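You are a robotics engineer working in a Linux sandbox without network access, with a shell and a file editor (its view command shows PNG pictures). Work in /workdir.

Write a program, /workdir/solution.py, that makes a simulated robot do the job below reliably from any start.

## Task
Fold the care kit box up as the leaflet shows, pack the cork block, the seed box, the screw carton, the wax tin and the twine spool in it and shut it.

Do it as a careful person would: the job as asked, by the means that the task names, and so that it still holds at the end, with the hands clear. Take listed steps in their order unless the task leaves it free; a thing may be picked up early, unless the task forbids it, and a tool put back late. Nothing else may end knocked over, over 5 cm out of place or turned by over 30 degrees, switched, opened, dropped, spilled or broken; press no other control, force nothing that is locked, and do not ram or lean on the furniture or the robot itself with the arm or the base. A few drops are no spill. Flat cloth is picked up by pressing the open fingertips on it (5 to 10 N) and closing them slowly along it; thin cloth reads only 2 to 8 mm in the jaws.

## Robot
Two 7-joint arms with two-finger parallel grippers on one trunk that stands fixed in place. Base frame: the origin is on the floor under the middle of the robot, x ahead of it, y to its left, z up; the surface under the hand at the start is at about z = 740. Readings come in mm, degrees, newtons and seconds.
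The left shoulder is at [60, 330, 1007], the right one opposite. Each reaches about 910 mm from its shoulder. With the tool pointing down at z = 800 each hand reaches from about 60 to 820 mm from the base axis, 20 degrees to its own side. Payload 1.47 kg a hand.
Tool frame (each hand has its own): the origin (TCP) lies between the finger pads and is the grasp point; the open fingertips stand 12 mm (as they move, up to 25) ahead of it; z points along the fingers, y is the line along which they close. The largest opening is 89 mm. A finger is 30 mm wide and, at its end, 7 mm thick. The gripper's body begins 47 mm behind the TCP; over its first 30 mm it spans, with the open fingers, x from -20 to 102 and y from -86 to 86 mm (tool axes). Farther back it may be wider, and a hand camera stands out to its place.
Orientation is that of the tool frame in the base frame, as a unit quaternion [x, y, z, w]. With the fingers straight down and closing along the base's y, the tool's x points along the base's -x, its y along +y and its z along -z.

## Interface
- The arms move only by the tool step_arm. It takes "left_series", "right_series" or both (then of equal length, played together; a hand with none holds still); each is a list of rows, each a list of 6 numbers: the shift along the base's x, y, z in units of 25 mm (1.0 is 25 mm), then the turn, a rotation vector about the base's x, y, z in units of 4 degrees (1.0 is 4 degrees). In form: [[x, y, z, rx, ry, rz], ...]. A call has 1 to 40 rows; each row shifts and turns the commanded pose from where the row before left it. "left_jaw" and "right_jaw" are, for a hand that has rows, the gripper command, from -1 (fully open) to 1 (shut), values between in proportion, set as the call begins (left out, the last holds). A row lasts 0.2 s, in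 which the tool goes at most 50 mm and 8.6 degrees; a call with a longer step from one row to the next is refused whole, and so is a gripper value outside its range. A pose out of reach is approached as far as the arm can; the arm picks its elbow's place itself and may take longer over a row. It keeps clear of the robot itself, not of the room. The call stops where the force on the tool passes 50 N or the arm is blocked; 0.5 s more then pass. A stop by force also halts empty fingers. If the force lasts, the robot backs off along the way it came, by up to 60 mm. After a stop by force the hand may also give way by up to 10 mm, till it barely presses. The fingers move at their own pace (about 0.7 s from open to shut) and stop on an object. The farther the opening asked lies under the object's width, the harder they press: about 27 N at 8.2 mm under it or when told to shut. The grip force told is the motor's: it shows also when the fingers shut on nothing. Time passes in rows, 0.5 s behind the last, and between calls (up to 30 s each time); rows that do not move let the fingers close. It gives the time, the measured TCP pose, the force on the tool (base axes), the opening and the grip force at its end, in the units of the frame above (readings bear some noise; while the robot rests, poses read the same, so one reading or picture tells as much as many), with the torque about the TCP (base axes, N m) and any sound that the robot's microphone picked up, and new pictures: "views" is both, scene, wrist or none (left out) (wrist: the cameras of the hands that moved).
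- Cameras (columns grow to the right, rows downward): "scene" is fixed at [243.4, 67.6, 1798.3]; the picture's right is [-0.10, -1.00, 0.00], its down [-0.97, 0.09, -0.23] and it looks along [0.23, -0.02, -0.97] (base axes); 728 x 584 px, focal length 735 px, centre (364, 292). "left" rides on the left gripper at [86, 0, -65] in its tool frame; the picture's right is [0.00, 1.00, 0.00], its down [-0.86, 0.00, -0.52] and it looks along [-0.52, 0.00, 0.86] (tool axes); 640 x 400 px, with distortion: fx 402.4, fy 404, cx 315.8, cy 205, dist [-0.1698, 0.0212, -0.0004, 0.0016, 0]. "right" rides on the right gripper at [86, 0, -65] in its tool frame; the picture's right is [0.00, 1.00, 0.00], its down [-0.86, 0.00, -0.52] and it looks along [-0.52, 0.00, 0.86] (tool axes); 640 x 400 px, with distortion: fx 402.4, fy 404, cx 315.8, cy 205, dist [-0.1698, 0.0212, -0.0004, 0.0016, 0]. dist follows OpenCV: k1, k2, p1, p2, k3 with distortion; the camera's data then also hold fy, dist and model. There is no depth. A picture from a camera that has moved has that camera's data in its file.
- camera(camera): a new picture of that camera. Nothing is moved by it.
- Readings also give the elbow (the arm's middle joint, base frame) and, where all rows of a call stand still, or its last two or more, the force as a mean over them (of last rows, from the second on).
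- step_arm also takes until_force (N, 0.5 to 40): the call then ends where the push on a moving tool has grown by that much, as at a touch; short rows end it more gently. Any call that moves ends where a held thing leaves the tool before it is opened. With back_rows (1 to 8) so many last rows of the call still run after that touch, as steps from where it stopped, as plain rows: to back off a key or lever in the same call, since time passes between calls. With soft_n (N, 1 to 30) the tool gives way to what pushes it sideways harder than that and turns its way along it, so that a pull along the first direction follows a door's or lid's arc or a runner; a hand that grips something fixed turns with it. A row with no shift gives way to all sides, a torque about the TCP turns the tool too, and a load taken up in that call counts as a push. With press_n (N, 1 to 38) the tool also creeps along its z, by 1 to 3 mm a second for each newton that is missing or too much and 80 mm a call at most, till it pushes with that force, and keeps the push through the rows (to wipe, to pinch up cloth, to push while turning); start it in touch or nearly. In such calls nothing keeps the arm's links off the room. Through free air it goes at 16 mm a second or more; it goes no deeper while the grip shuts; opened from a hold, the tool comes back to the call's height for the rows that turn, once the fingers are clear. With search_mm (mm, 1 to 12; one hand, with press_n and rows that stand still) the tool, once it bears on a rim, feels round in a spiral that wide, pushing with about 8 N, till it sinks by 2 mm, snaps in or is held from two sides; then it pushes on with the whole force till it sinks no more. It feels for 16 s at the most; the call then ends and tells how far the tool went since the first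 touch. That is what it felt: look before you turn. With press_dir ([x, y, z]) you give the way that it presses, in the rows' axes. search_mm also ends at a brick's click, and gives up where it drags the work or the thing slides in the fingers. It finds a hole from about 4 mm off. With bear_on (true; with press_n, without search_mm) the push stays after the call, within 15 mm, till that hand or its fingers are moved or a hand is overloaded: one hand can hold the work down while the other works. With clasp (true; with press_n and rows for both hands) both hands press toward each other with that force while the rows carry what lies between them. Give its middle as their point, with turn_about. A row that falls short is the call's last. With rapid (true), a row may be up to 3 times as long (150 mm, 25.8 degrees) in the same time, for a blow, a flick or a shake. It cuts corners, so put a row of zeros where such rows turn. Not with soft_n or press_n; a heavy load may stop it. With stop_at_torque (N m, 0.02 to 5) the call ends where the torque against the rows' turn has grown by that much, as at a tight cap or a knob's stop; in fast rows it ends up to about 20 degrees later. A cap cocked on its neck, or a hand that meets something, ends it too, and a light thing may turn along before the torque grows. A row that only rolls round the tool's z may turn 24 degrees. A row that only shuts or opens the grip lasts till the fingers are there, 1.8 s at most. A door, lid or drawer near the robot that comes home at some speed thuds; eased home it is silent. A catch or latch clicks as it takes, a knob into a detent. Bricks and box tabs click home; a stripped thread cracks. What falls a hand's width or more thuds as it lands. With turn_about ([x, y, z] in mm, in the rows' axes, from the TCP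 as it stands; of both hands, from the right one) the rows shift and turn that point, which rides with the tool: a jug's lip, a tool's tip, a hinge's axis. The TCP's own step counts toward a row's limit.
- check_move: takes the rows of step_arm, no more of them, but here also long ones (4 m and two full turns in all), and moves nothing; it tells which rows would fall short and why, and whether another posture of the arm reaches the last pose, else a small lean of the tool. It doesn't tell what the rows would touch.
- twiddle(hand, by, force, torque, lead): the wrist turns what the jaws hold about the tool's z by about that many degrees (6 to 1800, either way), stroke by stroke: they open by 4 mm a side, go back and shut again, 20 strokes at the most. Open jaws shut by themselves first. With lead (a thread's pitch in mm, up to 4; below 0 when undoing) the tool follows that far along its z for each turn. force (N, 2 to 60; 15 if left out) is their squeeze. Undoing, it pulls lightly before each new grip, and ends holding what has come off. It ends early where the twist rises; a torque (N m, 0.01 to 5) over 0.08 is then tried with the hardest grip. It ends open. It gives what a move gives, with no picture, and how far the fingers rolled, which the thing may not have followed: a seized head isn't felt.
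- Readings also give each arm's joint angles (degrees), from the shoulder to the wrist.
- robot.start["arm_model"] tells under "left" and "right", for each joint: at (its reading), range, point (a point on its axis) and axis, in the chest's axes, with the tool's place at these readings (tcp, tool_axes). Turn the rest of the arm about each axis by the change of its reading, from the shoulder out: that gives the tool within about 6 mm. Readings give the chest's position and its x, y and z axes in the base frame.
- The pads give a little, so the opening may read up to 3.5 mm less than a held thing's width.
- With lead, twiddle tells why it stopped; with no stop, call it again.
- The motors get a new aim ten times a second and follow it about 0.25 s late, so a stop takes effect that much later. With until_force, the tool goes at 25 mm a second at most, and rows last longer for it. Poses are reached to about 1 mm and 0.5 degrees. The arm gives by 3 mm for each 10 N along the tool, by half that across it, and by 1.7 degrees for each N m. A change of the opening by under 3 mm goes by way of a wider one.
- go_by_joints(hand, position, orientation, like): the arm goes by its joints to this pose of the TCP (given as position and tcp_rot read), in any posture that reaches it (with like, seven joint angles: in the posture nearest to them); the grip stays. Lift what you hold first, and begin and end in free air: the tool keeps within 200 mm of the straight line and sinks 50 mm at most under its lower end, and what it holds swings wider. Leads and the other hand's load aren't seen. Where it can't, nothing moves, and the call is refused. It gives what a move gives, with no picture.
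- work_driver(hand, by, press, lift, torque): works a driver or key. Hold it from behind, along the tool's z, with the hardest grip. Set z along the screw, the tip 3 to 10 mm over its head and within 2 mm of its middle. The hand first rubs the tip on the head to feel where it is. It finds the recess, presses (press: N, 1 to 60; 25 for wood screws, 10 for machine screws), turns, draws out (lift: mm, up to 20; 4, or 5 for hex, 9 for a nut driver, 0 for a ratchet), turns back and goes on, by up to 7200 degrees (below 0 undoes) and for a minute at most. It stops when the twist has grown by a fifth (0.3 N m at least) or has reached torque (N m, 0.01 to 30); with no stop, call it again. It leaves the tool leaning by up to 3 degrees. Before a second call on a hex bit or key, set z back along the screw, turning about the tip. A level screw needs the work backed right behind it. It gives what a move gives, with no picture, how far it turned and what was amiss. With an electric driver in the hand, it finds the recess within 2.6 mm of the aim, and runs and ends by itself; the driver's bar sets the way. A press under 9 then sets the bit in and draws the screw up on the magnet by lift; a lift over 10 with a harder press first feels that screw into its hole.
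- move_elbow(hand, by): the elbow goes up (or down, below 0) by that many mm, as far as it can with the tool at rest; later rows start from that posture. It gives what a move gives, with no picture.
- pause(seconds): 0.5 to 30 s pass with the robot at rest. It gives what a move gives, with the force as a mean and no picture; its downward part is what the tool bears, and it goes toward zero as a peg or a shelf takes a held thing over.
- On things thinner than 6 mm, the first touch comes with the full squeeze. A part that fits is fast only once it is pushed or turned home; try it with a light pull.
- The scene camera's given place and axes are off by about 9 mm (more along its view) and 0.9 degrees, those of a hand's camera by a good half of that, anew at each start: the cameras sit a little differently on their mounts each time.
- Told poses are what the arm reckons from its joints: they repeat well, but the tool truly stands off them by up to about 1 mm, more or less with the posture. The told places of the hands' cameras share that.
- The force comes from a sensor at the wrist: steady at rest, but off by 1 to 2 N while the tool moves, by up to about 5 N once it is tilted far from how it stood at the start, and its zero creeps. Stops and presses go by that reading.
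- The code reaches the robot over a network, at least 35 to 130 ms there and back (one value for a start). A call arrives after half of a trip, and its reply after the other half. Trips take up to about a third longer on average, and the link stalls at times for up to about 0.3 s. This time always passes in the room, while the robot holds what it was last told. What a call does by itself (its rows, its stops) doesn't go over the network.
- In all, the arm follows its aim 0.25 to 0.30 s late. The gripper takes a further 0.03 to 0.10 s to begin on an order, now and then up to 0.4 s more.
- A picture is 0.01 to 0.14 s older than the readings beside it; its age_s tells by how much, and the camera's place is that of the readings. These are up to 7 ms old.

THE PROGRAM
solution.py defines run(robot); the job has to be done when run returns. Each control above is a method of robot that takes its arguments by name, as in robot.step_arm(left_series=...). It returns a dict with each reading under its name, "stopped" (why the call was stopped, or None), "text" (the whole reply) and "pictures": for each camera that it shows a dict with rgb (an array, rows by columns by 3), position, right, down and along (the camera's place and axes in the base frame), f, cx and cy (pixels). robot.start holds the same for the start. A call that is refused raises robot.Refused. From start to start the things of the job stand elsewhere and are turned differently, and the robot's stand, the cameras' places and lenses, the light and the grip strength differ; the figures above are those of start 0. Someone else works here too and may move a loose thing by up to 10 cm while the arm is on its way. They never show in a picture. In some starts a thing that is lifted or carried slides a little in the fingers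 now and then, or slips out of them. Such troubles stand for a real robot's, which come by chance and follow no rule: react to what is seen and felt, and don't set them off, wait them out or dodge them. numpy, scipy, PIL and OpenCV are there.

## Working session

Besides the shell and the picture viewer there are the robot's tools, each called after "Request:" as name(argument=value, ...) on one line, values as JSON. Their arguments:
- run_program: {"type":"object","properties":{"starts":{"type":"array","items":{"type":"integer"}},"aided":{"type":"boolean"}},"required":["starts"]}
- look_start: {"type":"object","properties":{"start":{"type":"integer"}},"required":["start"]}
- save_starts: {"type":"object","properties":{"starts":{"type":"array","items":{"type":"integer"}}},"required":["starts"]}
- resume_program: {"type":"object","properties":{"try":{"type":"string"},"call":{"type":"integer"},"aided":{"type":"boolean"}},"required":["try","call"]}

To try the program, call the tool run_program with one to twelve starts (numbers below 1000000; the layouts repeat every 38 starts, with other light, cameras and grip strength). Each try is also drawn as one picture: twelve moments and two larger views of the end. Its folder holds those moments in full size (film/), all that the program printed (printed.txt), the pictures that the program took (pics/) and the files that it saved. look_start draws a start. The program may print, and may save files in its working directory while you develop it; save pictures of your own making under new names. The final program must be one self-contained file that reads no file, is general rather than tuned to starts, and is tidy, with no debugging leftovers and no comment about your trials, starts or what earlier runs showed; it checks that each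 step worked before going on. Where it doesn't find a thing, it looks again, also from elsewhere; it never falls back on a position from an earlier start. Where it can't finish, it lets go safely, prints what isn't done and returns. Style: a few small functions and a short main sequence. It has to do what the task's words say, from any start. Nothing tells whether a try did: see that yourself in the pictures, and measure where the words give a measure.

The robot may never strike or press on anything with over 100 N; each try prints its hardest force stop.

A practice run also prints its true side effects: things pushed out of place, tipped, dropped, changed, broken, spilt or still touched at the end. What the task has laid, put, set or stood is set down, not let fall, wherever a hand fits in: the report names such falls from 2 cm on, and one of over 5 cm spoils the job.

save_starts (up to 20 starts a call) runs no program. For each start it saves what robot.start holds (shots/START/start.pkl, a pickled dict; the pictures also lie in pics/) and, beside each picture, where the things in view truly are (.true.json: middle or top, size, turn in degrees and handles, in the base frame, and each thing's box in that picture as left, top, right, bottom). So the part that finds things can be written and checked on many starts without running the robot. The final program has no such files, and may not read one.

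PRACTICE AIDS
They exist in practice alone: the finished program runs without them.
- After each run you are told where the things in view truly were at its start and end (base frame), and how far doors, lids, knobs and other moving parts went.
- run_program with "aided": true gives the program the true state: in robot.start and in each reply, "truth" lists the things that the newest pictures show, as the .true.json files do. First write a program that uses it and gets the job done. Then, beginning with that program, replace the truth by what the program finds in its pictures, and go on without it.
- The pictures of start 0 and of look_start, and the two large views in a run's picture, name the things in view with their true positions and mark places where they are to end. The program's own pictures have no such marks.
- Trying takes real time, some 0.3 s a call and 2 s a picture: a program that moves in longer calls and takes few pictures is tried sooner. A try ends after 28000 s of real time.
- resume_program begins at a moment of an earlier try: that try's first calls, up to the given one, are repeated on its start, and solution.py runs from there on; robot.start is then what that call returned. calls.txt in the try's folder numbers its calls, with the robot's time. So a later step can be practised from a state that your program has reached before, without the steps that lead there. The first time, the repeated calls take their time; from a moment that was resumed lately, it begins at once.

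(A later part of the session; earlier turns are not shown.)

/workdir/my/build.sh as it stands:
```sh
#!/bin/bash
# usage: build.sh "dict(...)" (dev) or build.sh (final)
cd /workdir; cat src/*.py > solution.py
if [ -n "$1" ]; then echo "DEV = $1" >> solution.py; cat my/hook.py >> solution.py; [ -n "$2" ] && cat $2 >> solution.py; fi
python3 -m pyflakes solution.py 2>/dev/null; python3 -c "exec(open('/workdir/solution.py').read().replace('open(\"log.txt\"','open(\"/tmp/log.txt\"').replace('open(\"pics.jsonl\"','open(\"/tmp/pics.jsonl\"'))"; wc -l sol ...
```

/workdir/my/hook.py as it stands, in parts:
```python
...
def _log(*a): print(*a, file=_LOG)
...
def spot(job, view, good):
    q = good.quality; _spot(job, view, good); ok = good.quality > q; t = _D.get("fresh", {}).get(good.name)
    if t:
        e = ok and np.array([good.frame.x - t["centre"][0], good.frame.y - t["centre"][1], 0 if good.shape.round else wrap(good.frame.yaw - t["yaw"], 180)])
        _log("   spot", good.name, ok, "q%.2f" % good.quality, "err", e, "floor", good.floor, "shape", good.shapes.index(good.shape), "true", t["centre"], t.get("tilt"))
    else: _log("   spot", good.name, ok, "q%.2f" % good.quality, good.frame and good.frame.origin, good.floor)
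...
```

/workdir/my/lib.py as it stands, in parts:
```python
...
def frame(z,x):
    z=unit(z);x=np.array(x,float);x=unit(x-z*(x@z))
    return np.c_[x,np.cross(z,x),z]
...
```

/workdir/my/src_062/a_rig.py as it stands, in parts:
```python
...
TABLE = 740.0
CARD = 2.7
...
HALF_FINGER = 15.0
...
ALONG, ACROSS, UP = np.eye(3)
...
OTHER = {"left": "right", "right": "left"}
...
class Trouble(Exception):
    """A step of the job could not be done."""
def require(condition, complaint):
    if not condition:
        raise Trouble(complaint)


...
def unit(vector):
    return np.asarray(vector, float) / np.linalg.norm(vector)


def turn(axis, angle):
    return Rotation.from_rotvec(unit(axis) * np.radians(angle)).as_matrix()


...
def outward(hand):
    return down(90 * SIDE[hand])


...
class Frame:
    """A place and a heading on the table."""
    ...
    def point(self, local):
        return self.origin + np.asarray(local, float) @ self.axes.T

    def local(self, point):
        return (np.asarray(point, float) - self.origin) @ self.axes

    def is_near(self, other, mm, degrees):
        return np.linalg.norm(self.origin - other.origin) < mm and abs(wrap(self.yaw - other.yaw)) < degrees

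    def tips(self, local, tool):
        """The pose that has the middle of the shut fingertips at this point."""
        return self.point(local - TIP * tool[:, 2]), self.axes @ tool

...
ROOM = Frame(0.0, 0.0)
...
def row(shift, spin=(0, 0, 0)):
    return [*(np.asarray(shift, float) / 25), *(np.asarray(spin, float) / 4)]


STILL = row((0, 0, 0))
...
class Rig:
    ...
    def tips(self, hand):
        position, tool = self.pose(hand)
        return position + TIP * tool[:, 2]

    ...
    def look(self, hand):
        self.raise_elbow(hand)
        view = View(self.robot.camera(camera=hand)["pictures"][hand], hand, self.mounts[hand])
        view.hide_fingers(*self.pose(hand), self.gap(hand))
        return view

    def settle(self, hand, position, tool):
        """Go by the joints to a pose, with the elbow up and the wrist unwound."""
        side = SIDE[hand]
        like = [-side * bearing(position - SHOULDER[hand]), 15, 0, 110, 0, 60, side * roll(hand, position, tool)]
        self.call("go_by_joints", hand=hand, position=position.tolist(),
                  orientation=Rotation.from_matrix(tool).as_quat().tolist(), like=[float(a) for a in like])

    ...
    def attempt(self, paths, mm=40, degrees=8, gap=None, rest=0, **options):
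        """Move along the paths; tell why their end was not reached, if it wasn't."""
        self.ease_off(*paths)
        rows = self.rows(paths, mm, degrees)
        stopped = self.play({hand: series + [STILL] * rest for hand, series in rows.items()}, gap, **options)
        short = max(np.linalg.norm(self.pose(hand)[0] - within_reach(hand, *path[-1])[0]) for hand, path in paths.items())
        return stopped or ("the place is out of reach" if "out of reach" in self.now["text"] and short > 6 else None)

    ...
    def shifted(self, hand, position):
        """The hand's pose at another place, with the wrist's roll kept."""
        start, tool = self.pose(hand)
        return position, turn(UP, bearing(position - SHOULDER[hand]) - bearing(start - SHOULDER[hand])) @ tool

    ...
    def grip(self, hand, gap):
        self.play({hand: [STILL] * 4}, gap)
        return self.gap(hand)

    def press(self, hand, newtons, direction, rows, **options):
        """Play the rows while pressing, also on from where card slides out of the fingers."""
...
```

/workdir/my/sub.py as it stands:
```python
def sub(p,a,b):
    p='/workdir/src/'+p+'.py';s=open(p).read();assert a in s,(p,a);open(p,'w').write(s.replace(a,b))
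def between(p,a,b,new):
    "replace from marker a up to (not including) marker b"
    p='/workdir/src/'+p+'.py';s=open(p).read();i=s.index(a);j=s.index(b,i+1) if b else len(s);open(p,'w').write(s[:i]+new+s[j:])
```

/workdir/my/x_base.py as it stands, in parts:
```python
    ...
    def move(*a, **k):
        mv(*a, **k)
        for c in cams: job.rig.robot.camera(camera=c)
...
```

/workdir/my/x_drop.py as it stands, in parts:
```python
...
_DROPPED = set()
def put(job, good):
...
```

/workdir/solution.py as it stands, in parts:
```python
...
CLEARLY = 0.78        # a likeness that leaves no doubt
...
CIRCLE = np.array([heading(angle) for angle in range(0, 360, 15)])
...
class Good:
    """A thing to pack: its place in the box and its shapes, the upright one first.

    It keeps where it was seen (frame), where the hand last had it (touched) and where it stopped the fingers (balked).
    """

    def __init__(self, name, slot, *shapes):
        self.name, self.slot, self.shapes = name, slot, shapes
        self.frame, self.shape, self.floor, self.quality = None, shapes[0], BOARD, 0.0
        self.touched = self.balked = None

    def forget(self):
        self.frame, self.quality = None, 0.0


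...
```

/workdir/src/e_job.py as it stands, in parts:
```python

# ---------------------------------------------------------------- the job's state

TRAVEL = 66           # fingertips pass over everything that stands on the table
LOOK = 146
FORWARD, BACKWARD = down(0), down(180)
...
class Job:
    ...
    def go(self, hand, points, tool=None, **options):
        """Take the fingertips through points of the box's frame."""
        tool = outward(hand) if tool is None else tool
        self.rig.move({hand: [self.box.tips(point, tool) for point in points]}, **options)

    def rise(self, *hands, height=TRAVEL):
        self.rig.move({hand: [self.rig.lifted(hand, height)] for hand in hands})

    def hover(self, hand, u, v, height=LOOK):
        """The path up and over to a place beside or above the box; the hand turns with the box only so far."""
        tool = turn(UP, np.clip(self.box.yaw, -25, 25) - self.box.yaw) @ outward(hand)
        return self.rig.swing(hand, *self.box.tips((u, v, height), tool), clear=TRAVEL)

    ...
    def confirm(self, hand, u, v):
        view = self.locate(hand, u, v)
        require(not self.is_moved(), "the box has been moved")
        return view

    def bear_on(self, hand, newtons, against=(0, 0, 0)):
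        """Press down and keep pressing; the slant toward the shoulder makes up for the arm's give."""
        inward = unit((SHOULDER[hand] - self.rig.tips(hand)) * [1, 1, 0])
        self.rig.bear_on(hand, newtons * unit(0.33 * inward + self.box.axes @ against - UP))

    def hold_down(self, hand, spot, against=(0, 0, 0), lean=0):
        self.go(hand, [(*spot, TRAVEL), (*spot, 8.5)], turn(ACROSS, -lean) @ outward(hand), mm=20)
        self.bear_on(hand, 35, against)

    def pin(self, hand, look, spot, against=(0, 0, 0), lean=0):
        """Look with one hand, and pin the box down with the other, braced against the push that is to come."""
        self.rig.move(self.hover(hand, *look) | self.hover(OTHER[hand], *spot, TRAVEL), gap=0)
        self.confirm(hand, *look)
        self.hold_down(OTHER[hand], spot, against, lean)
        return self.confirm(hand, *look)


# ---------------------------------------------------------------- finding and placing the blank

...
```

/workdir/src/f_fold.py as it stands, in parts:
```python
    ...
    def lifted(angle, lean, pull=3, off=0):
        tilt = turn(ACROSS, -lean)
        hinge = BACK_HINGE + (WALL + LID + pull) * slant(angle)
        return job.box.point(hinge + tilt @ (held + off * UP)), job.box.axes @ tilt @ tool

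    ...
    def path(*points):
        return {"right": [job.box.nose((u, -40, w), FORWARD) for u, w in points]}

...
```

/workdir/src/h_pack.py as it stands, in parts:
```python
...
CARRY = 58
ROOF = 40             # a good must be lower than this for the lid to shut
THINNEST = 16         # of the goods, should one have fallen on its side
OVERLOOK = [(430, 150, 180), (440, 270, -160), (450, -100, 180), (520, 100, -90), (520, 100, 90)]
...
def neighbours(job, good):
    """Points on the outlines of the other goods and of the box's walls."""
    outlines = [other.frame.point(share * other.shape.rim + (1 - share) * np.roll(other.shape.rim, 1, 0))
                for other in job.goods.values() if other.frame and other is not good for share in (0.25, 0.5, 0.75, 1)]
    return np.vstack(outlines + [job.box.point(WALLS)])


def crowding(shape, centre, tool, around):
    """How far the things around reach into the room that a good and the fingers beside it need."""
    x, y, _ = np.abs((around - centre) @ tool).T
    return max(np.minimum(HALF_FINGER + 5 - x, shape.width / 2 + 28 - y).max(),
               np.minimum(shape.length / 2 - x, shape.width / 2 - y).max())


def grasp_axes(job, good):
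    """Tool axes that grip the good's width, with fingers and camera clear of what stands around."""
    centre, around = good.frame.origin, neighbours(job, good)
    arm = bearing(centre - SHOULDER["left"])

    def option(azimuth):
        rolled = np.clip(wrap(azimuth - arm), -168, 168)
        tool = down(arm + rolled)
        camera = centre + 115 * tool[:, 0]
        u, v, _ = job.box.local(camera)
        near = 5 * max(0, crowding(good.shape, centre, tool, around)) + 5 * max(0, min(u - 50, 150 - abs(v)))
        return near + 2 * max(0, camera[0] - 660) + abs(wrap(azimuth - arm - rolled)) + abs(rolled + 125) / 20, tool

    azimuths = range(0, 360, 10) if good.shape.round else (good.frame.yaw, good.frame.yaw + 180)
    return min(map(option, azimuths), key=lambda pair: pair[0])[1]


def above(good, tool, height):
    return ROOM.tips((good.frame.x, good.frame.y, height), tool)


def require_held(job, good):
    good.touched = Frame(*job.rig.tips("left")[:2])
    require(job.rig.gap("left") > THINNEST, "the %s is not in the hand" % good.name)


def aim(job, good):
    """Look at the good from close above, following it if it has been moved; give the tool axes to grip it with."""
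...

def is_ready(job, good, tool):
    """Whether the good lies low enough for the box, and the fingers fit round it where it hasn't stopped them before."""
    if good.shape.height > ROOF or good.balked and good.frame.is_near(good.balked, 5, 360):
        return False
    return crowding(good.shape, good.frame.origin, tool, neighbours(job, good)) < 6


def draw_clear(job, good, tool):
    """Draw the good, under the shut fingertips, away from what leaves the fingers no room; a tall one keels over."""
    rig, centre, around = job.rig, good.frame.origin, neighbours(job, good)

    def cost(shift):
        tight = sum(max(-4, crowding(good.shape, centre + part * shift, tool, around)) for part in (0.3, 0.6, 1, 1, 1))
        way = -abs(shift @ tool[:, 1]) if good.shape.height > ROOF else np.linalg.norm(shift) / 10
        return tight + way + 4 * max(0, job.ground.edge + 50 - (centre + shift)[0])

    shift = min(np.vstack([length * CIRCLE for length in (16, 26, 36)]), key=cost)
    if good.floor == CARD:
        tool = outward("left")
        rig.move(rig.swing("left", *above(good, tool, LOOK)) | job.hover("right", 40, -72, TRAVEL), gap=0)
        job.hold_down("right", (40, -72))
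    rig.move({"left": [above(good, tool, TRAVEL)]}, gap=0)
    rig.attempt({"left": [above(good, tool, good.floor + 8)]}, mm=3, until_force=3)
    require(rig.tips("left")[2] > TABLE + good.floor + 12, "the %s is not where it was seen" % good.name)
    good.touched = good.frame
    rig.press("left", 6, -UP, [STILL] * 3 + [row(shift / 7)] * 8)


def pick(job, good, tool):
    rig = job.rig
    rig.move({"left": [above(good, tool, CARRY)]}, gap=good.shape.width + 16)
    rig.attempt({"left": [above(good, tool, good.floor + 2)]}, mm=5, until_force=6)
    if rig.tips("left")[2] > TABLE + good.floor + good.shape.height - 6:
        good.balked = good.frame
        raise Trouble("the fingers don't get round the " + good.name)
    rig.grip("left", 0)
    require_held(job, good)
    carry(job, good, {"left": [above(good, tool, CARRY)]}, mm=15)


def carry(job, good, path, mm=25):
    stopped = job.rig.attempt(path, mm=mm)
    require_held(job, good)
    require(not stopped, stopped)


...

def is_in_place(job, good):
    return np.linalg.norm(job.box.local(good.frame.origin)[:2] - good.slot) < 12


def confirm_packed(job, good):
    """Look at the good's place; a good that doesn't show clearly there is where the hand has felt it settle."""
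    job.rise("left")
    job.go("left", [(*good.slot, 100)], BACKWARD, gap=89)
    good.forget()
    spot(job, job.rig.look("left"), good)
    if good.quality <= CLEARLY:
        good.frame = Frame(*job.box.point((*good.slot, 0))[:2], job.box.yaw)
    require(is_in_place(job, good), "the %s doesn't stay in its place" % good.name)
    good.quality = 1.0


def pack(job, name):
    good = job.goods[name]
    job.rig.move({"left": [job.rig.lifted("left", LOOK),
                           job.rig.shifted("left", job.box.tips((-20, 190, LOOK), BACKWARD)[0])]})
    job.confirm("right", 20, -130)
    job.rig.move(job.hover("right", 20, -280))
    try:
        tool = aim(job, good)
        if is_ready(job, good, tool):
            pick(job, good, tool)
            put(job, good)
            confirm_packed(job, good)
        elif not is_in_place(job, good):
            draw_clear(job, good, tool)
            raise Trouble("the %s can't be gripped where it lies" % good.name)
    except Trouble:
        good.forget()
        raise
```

```bash
cd /workdir && cat > /tmp/e.py <<'EOF'
import sys; sys.path.insert(0,'my')
from sub import *
between('e_job','    def hold_down(self','\n\n# -----------','''    def pin(self, hand, look, spot, against=(0, 0, 0), lean=0):
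        """Look with one hand, and pin the box down with the other, braced against the push that is to come."""
        other = OTHER[hand]
        self.rig.move(self.hover(hand, *look) | self.hover(other, *spot, TRAVEL), gap=0)
        self.confirm(hand, *look)
        self.go(other, [(*spot, TRAVEL), (*spot, 8.5)], turn(ACROSS, -lean) @ outward(other), mm=20)
        self.bear_on(other, 35, against)
        return self.confirm(hand, *look)
''')
between('h_pack','def crowding','def grasp_axes','''def crowding(shape, centre, tool, around):
    """How far the things around reach into the room that a good and the fingers beside it like to have."""
    x, y, _ = np.abs((around - centre) @ tool).T
    return max(np.minimum(HALF_FINGER + TIGHT - x, shape.width / 2 + 19 + TIGHT - y).max(),
               np.minimum(shape.length / 2 - x, shape.width / 2 - y).max())


''')
sub('h_pack','THINNEST = 16 ','TIGHT = 9             # of the room that the fingers like to have, they can do without this much\nTHINNEST = 16 ')
sub('h_pack','near = 5 * max(0, crowding(good.shape, centre, tool, around))','near = 5 * max(0, crowding(good.shape, centre, tool, around) - 3)')
between('h_pack','def is_ready','def carry','''def draw_clear(job, good, tool):
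    """Draw the good, under the shut fingertips, away from what leaves the fingers no room; a tall one keels over."""
    rig, centre, around = job.rig, good.frame.origin, neighbours(job, good)

    def cost(shift):
        tight = sum(max(0, crowding(good.shape, centre + part * shift, tool, around)) for part in (0.3, 0.6, 1, 1, 1))
        way = -abs(shift @ tool[:, 1]) if good.shape.height > ROOF else np.linalg.norm(shift) / 10
        return tight + way + 4 * max(0, job.ground.edge + 50 - (centre + shift)[0])

    shift = min(np.vstack([length * CIRCLE for length in (8, 13, 19, 26, 36)]), key=cost)
    if good.has_balked():
        shift *= 1.6
    if good.floor == CARD:
        u = job.box.local(centre)[0]
        job.go("right", [(u, -121, TRAVEL), (u, -121, 25)], gap=0)
    touch = centre + 4 * unit(shift) - TABLE * UP
    rig.move({"left": [ROOM.tips(touch + TRAVEL * UP, tool)]}, gap=0)
    rig.attempt({"left": [ROOM.tips(touch + (good.floor + 8) * UP, tool)]}, mm=3, until_force=3)
    require(rig.tips("left")[2] > TABLE + good.floor + 12, "the %s is not where it was seen" % good.name)
    good.touched = good.balked = good.frame
    good.draws += 1
    rig.press("left", 6, -UP, [STILL] * 3 + [row(shift / 7)] * 8)


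def pick(job, good, tool, gap):
    rig = job.rig
    rig.move({"left": [above(good, tool, CARRY)]}, gap=gap)
    rig.attempt({"left": [above(good, tool, good.floor + 2)]}, mm=5, until_force=6)
    if rig.tips("left")[2] > TABLE + good.floor + good.shape.height - 6:
        good.balked = good.frame
        raise Trouble("the fingers don't get round the " + good.name)
    rig.grip("left", 0)
    require_held(job, good)
    carry(job, good, {"left": [above(good, tool, CARRY)]}, mm=15)


''')
between('h_pack','def is_in_place',None,'''def confirm_packed(job, good):
    """Look at the good's place; a good that doesn't show clearly there is where the hand has felt it settle."""
    place = Frame(*job.box.point((*good.slot, 0))[:2], job.box.yaw)
    job.rise("left")
    job.go("left", [(*good.slot, 100)], BACKWARD, gap=89)
    good.forget()
    spot(job, job.rig.look("left"), good)
    if good.quality <= CLEARLY:
        good.frame = place
    require(good.frame.is_near(place, 12, 360), "the %s doesn't stay in its place" % good.name)
    good.quality = 1.0


def pack(job, name):
    """Pack a good, first drawing it clear if need be; one that has fallen in and can't be taken up again stays in."""
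    good = job.goods[name]
    job.rig.move({"left": [job.rig.lifted("left", LOOK),
                           job.rig.shifted("left", job.box.tips((-20, 190, LOOK), BACKWARD)[0])]})
    job.confirm("right", 20, -130)
    job.rig.move(job.hover("right", 20, -280))
    try:
        tool = aim(job, good)
        tight = crowding(good.shape, good.frame.origin, tool, neighbours(job, good))
        is_low, is_in = good.shape.height < ROOF, good.floor == CARD
        if is_low and tight < TIGHT and not good.has_balked():
            pick(job, good, tool, gap=good.shape.width + 17 - np.clip(tight, 1, TIGHT))
            put(job, good)
            confirm_packed(job, good)
        elif not (is_low and is_in) or good.draws < 4 and job.box.local(good.frame.origin)[1] > 30:
            draw_clear(job, good, tool)
            raise Trouble("the %s can't be gripped where it lies" % good.name)
    except Trouble:
        good.forget()
        raise
''')
sub('g_goods','''        self.touched = self.balked = None
''','''        self.touched, self.balked, self.draws = None, None, 0

    def has_balked(self):
        return bool(self.balked) and self.frame.is_near(self.balked, 5, 360)
''')
sub('g_goods','''    It keeps where it was seen (frame), where the hand last had it (touched) and where it stopped the fingers (balked).
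''','''    It keeps where it was seen (frame), where the hand last had it (touched), where the fingers didn't get round it
    (balked) and how often it has been drawn aside.
''')
EOF
python3 /tmp/e.py; my/build.sh "dict(tries=8)" my/x_drop.py; cat my/x_base.py; cat my/xl.sh
```

```text
1613 solution.py

def _load(robot, run, k):
    job = Job(_Proxy(robot)); _D["job"] = job
    st = _pk.load(open("/workdir/runs/%s/state%d.pkl" % (run, k), "rb"))
    job.rig.mounts, job.flat, job.box, job.station = st["mounts"], st["flat"], Frame(*st["box"]), Frame(*st["station"])
    job.placing = globals().get(st["placing"])
    job.ground = Ground.__new__(Ground); job.ground.__dict__.update(st["ground"])
    for name, (f, floor, q) in st["goods"].items():
        G = job.goods[name]; G.frame, G.floor, G.quality = f and Frame(*f), floor, q
    return job
def _watch(job, cams=("left",)):
    mv = job.rig.move
    def move(*a, **k):
        mv(*a, **k)
        for c in cams: job.rig.robot.camera(camera=c)
    job.rig.move = move
#!/bin/bash
# experiment log: moves with the angles of the picture after them
sed -E 's/^[0-9]+ t[0-9]+ [a-z_<]+ //; s/^[0-9]+ [a-z_<]* ?PIC (left|right|scene)/      /; s/ (rbe|lbe|bw|ls|rs)=[0-9]+//g; s/stopped in row/stop/; s/: the held thing left the tool.*//' runs/$1/log.txt | awk '/^       /{printf "%s",substr($0,6); next}{printf "\n%s",substr($0,1,150)}'; echo
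```

```bash
cd /workdir && cat >> my/x_drop.py <<'EOF'
_plh = press_lid_home
def press_lid_home(job):
    k = int(abs(job.rig.robot.start["right_position"][0]) * 10) % 2
    if "lid" in _DROPPED or k: return _plh(job)
    _DROPPED.add("lid"); _log("DROPPED lid lid early -> ")
    job.rise("left", "right", height=LOOK)
EOF
my/build.sh "dict(tries=8)" my/x_drop.py
```

```text
1619 solution.py
```

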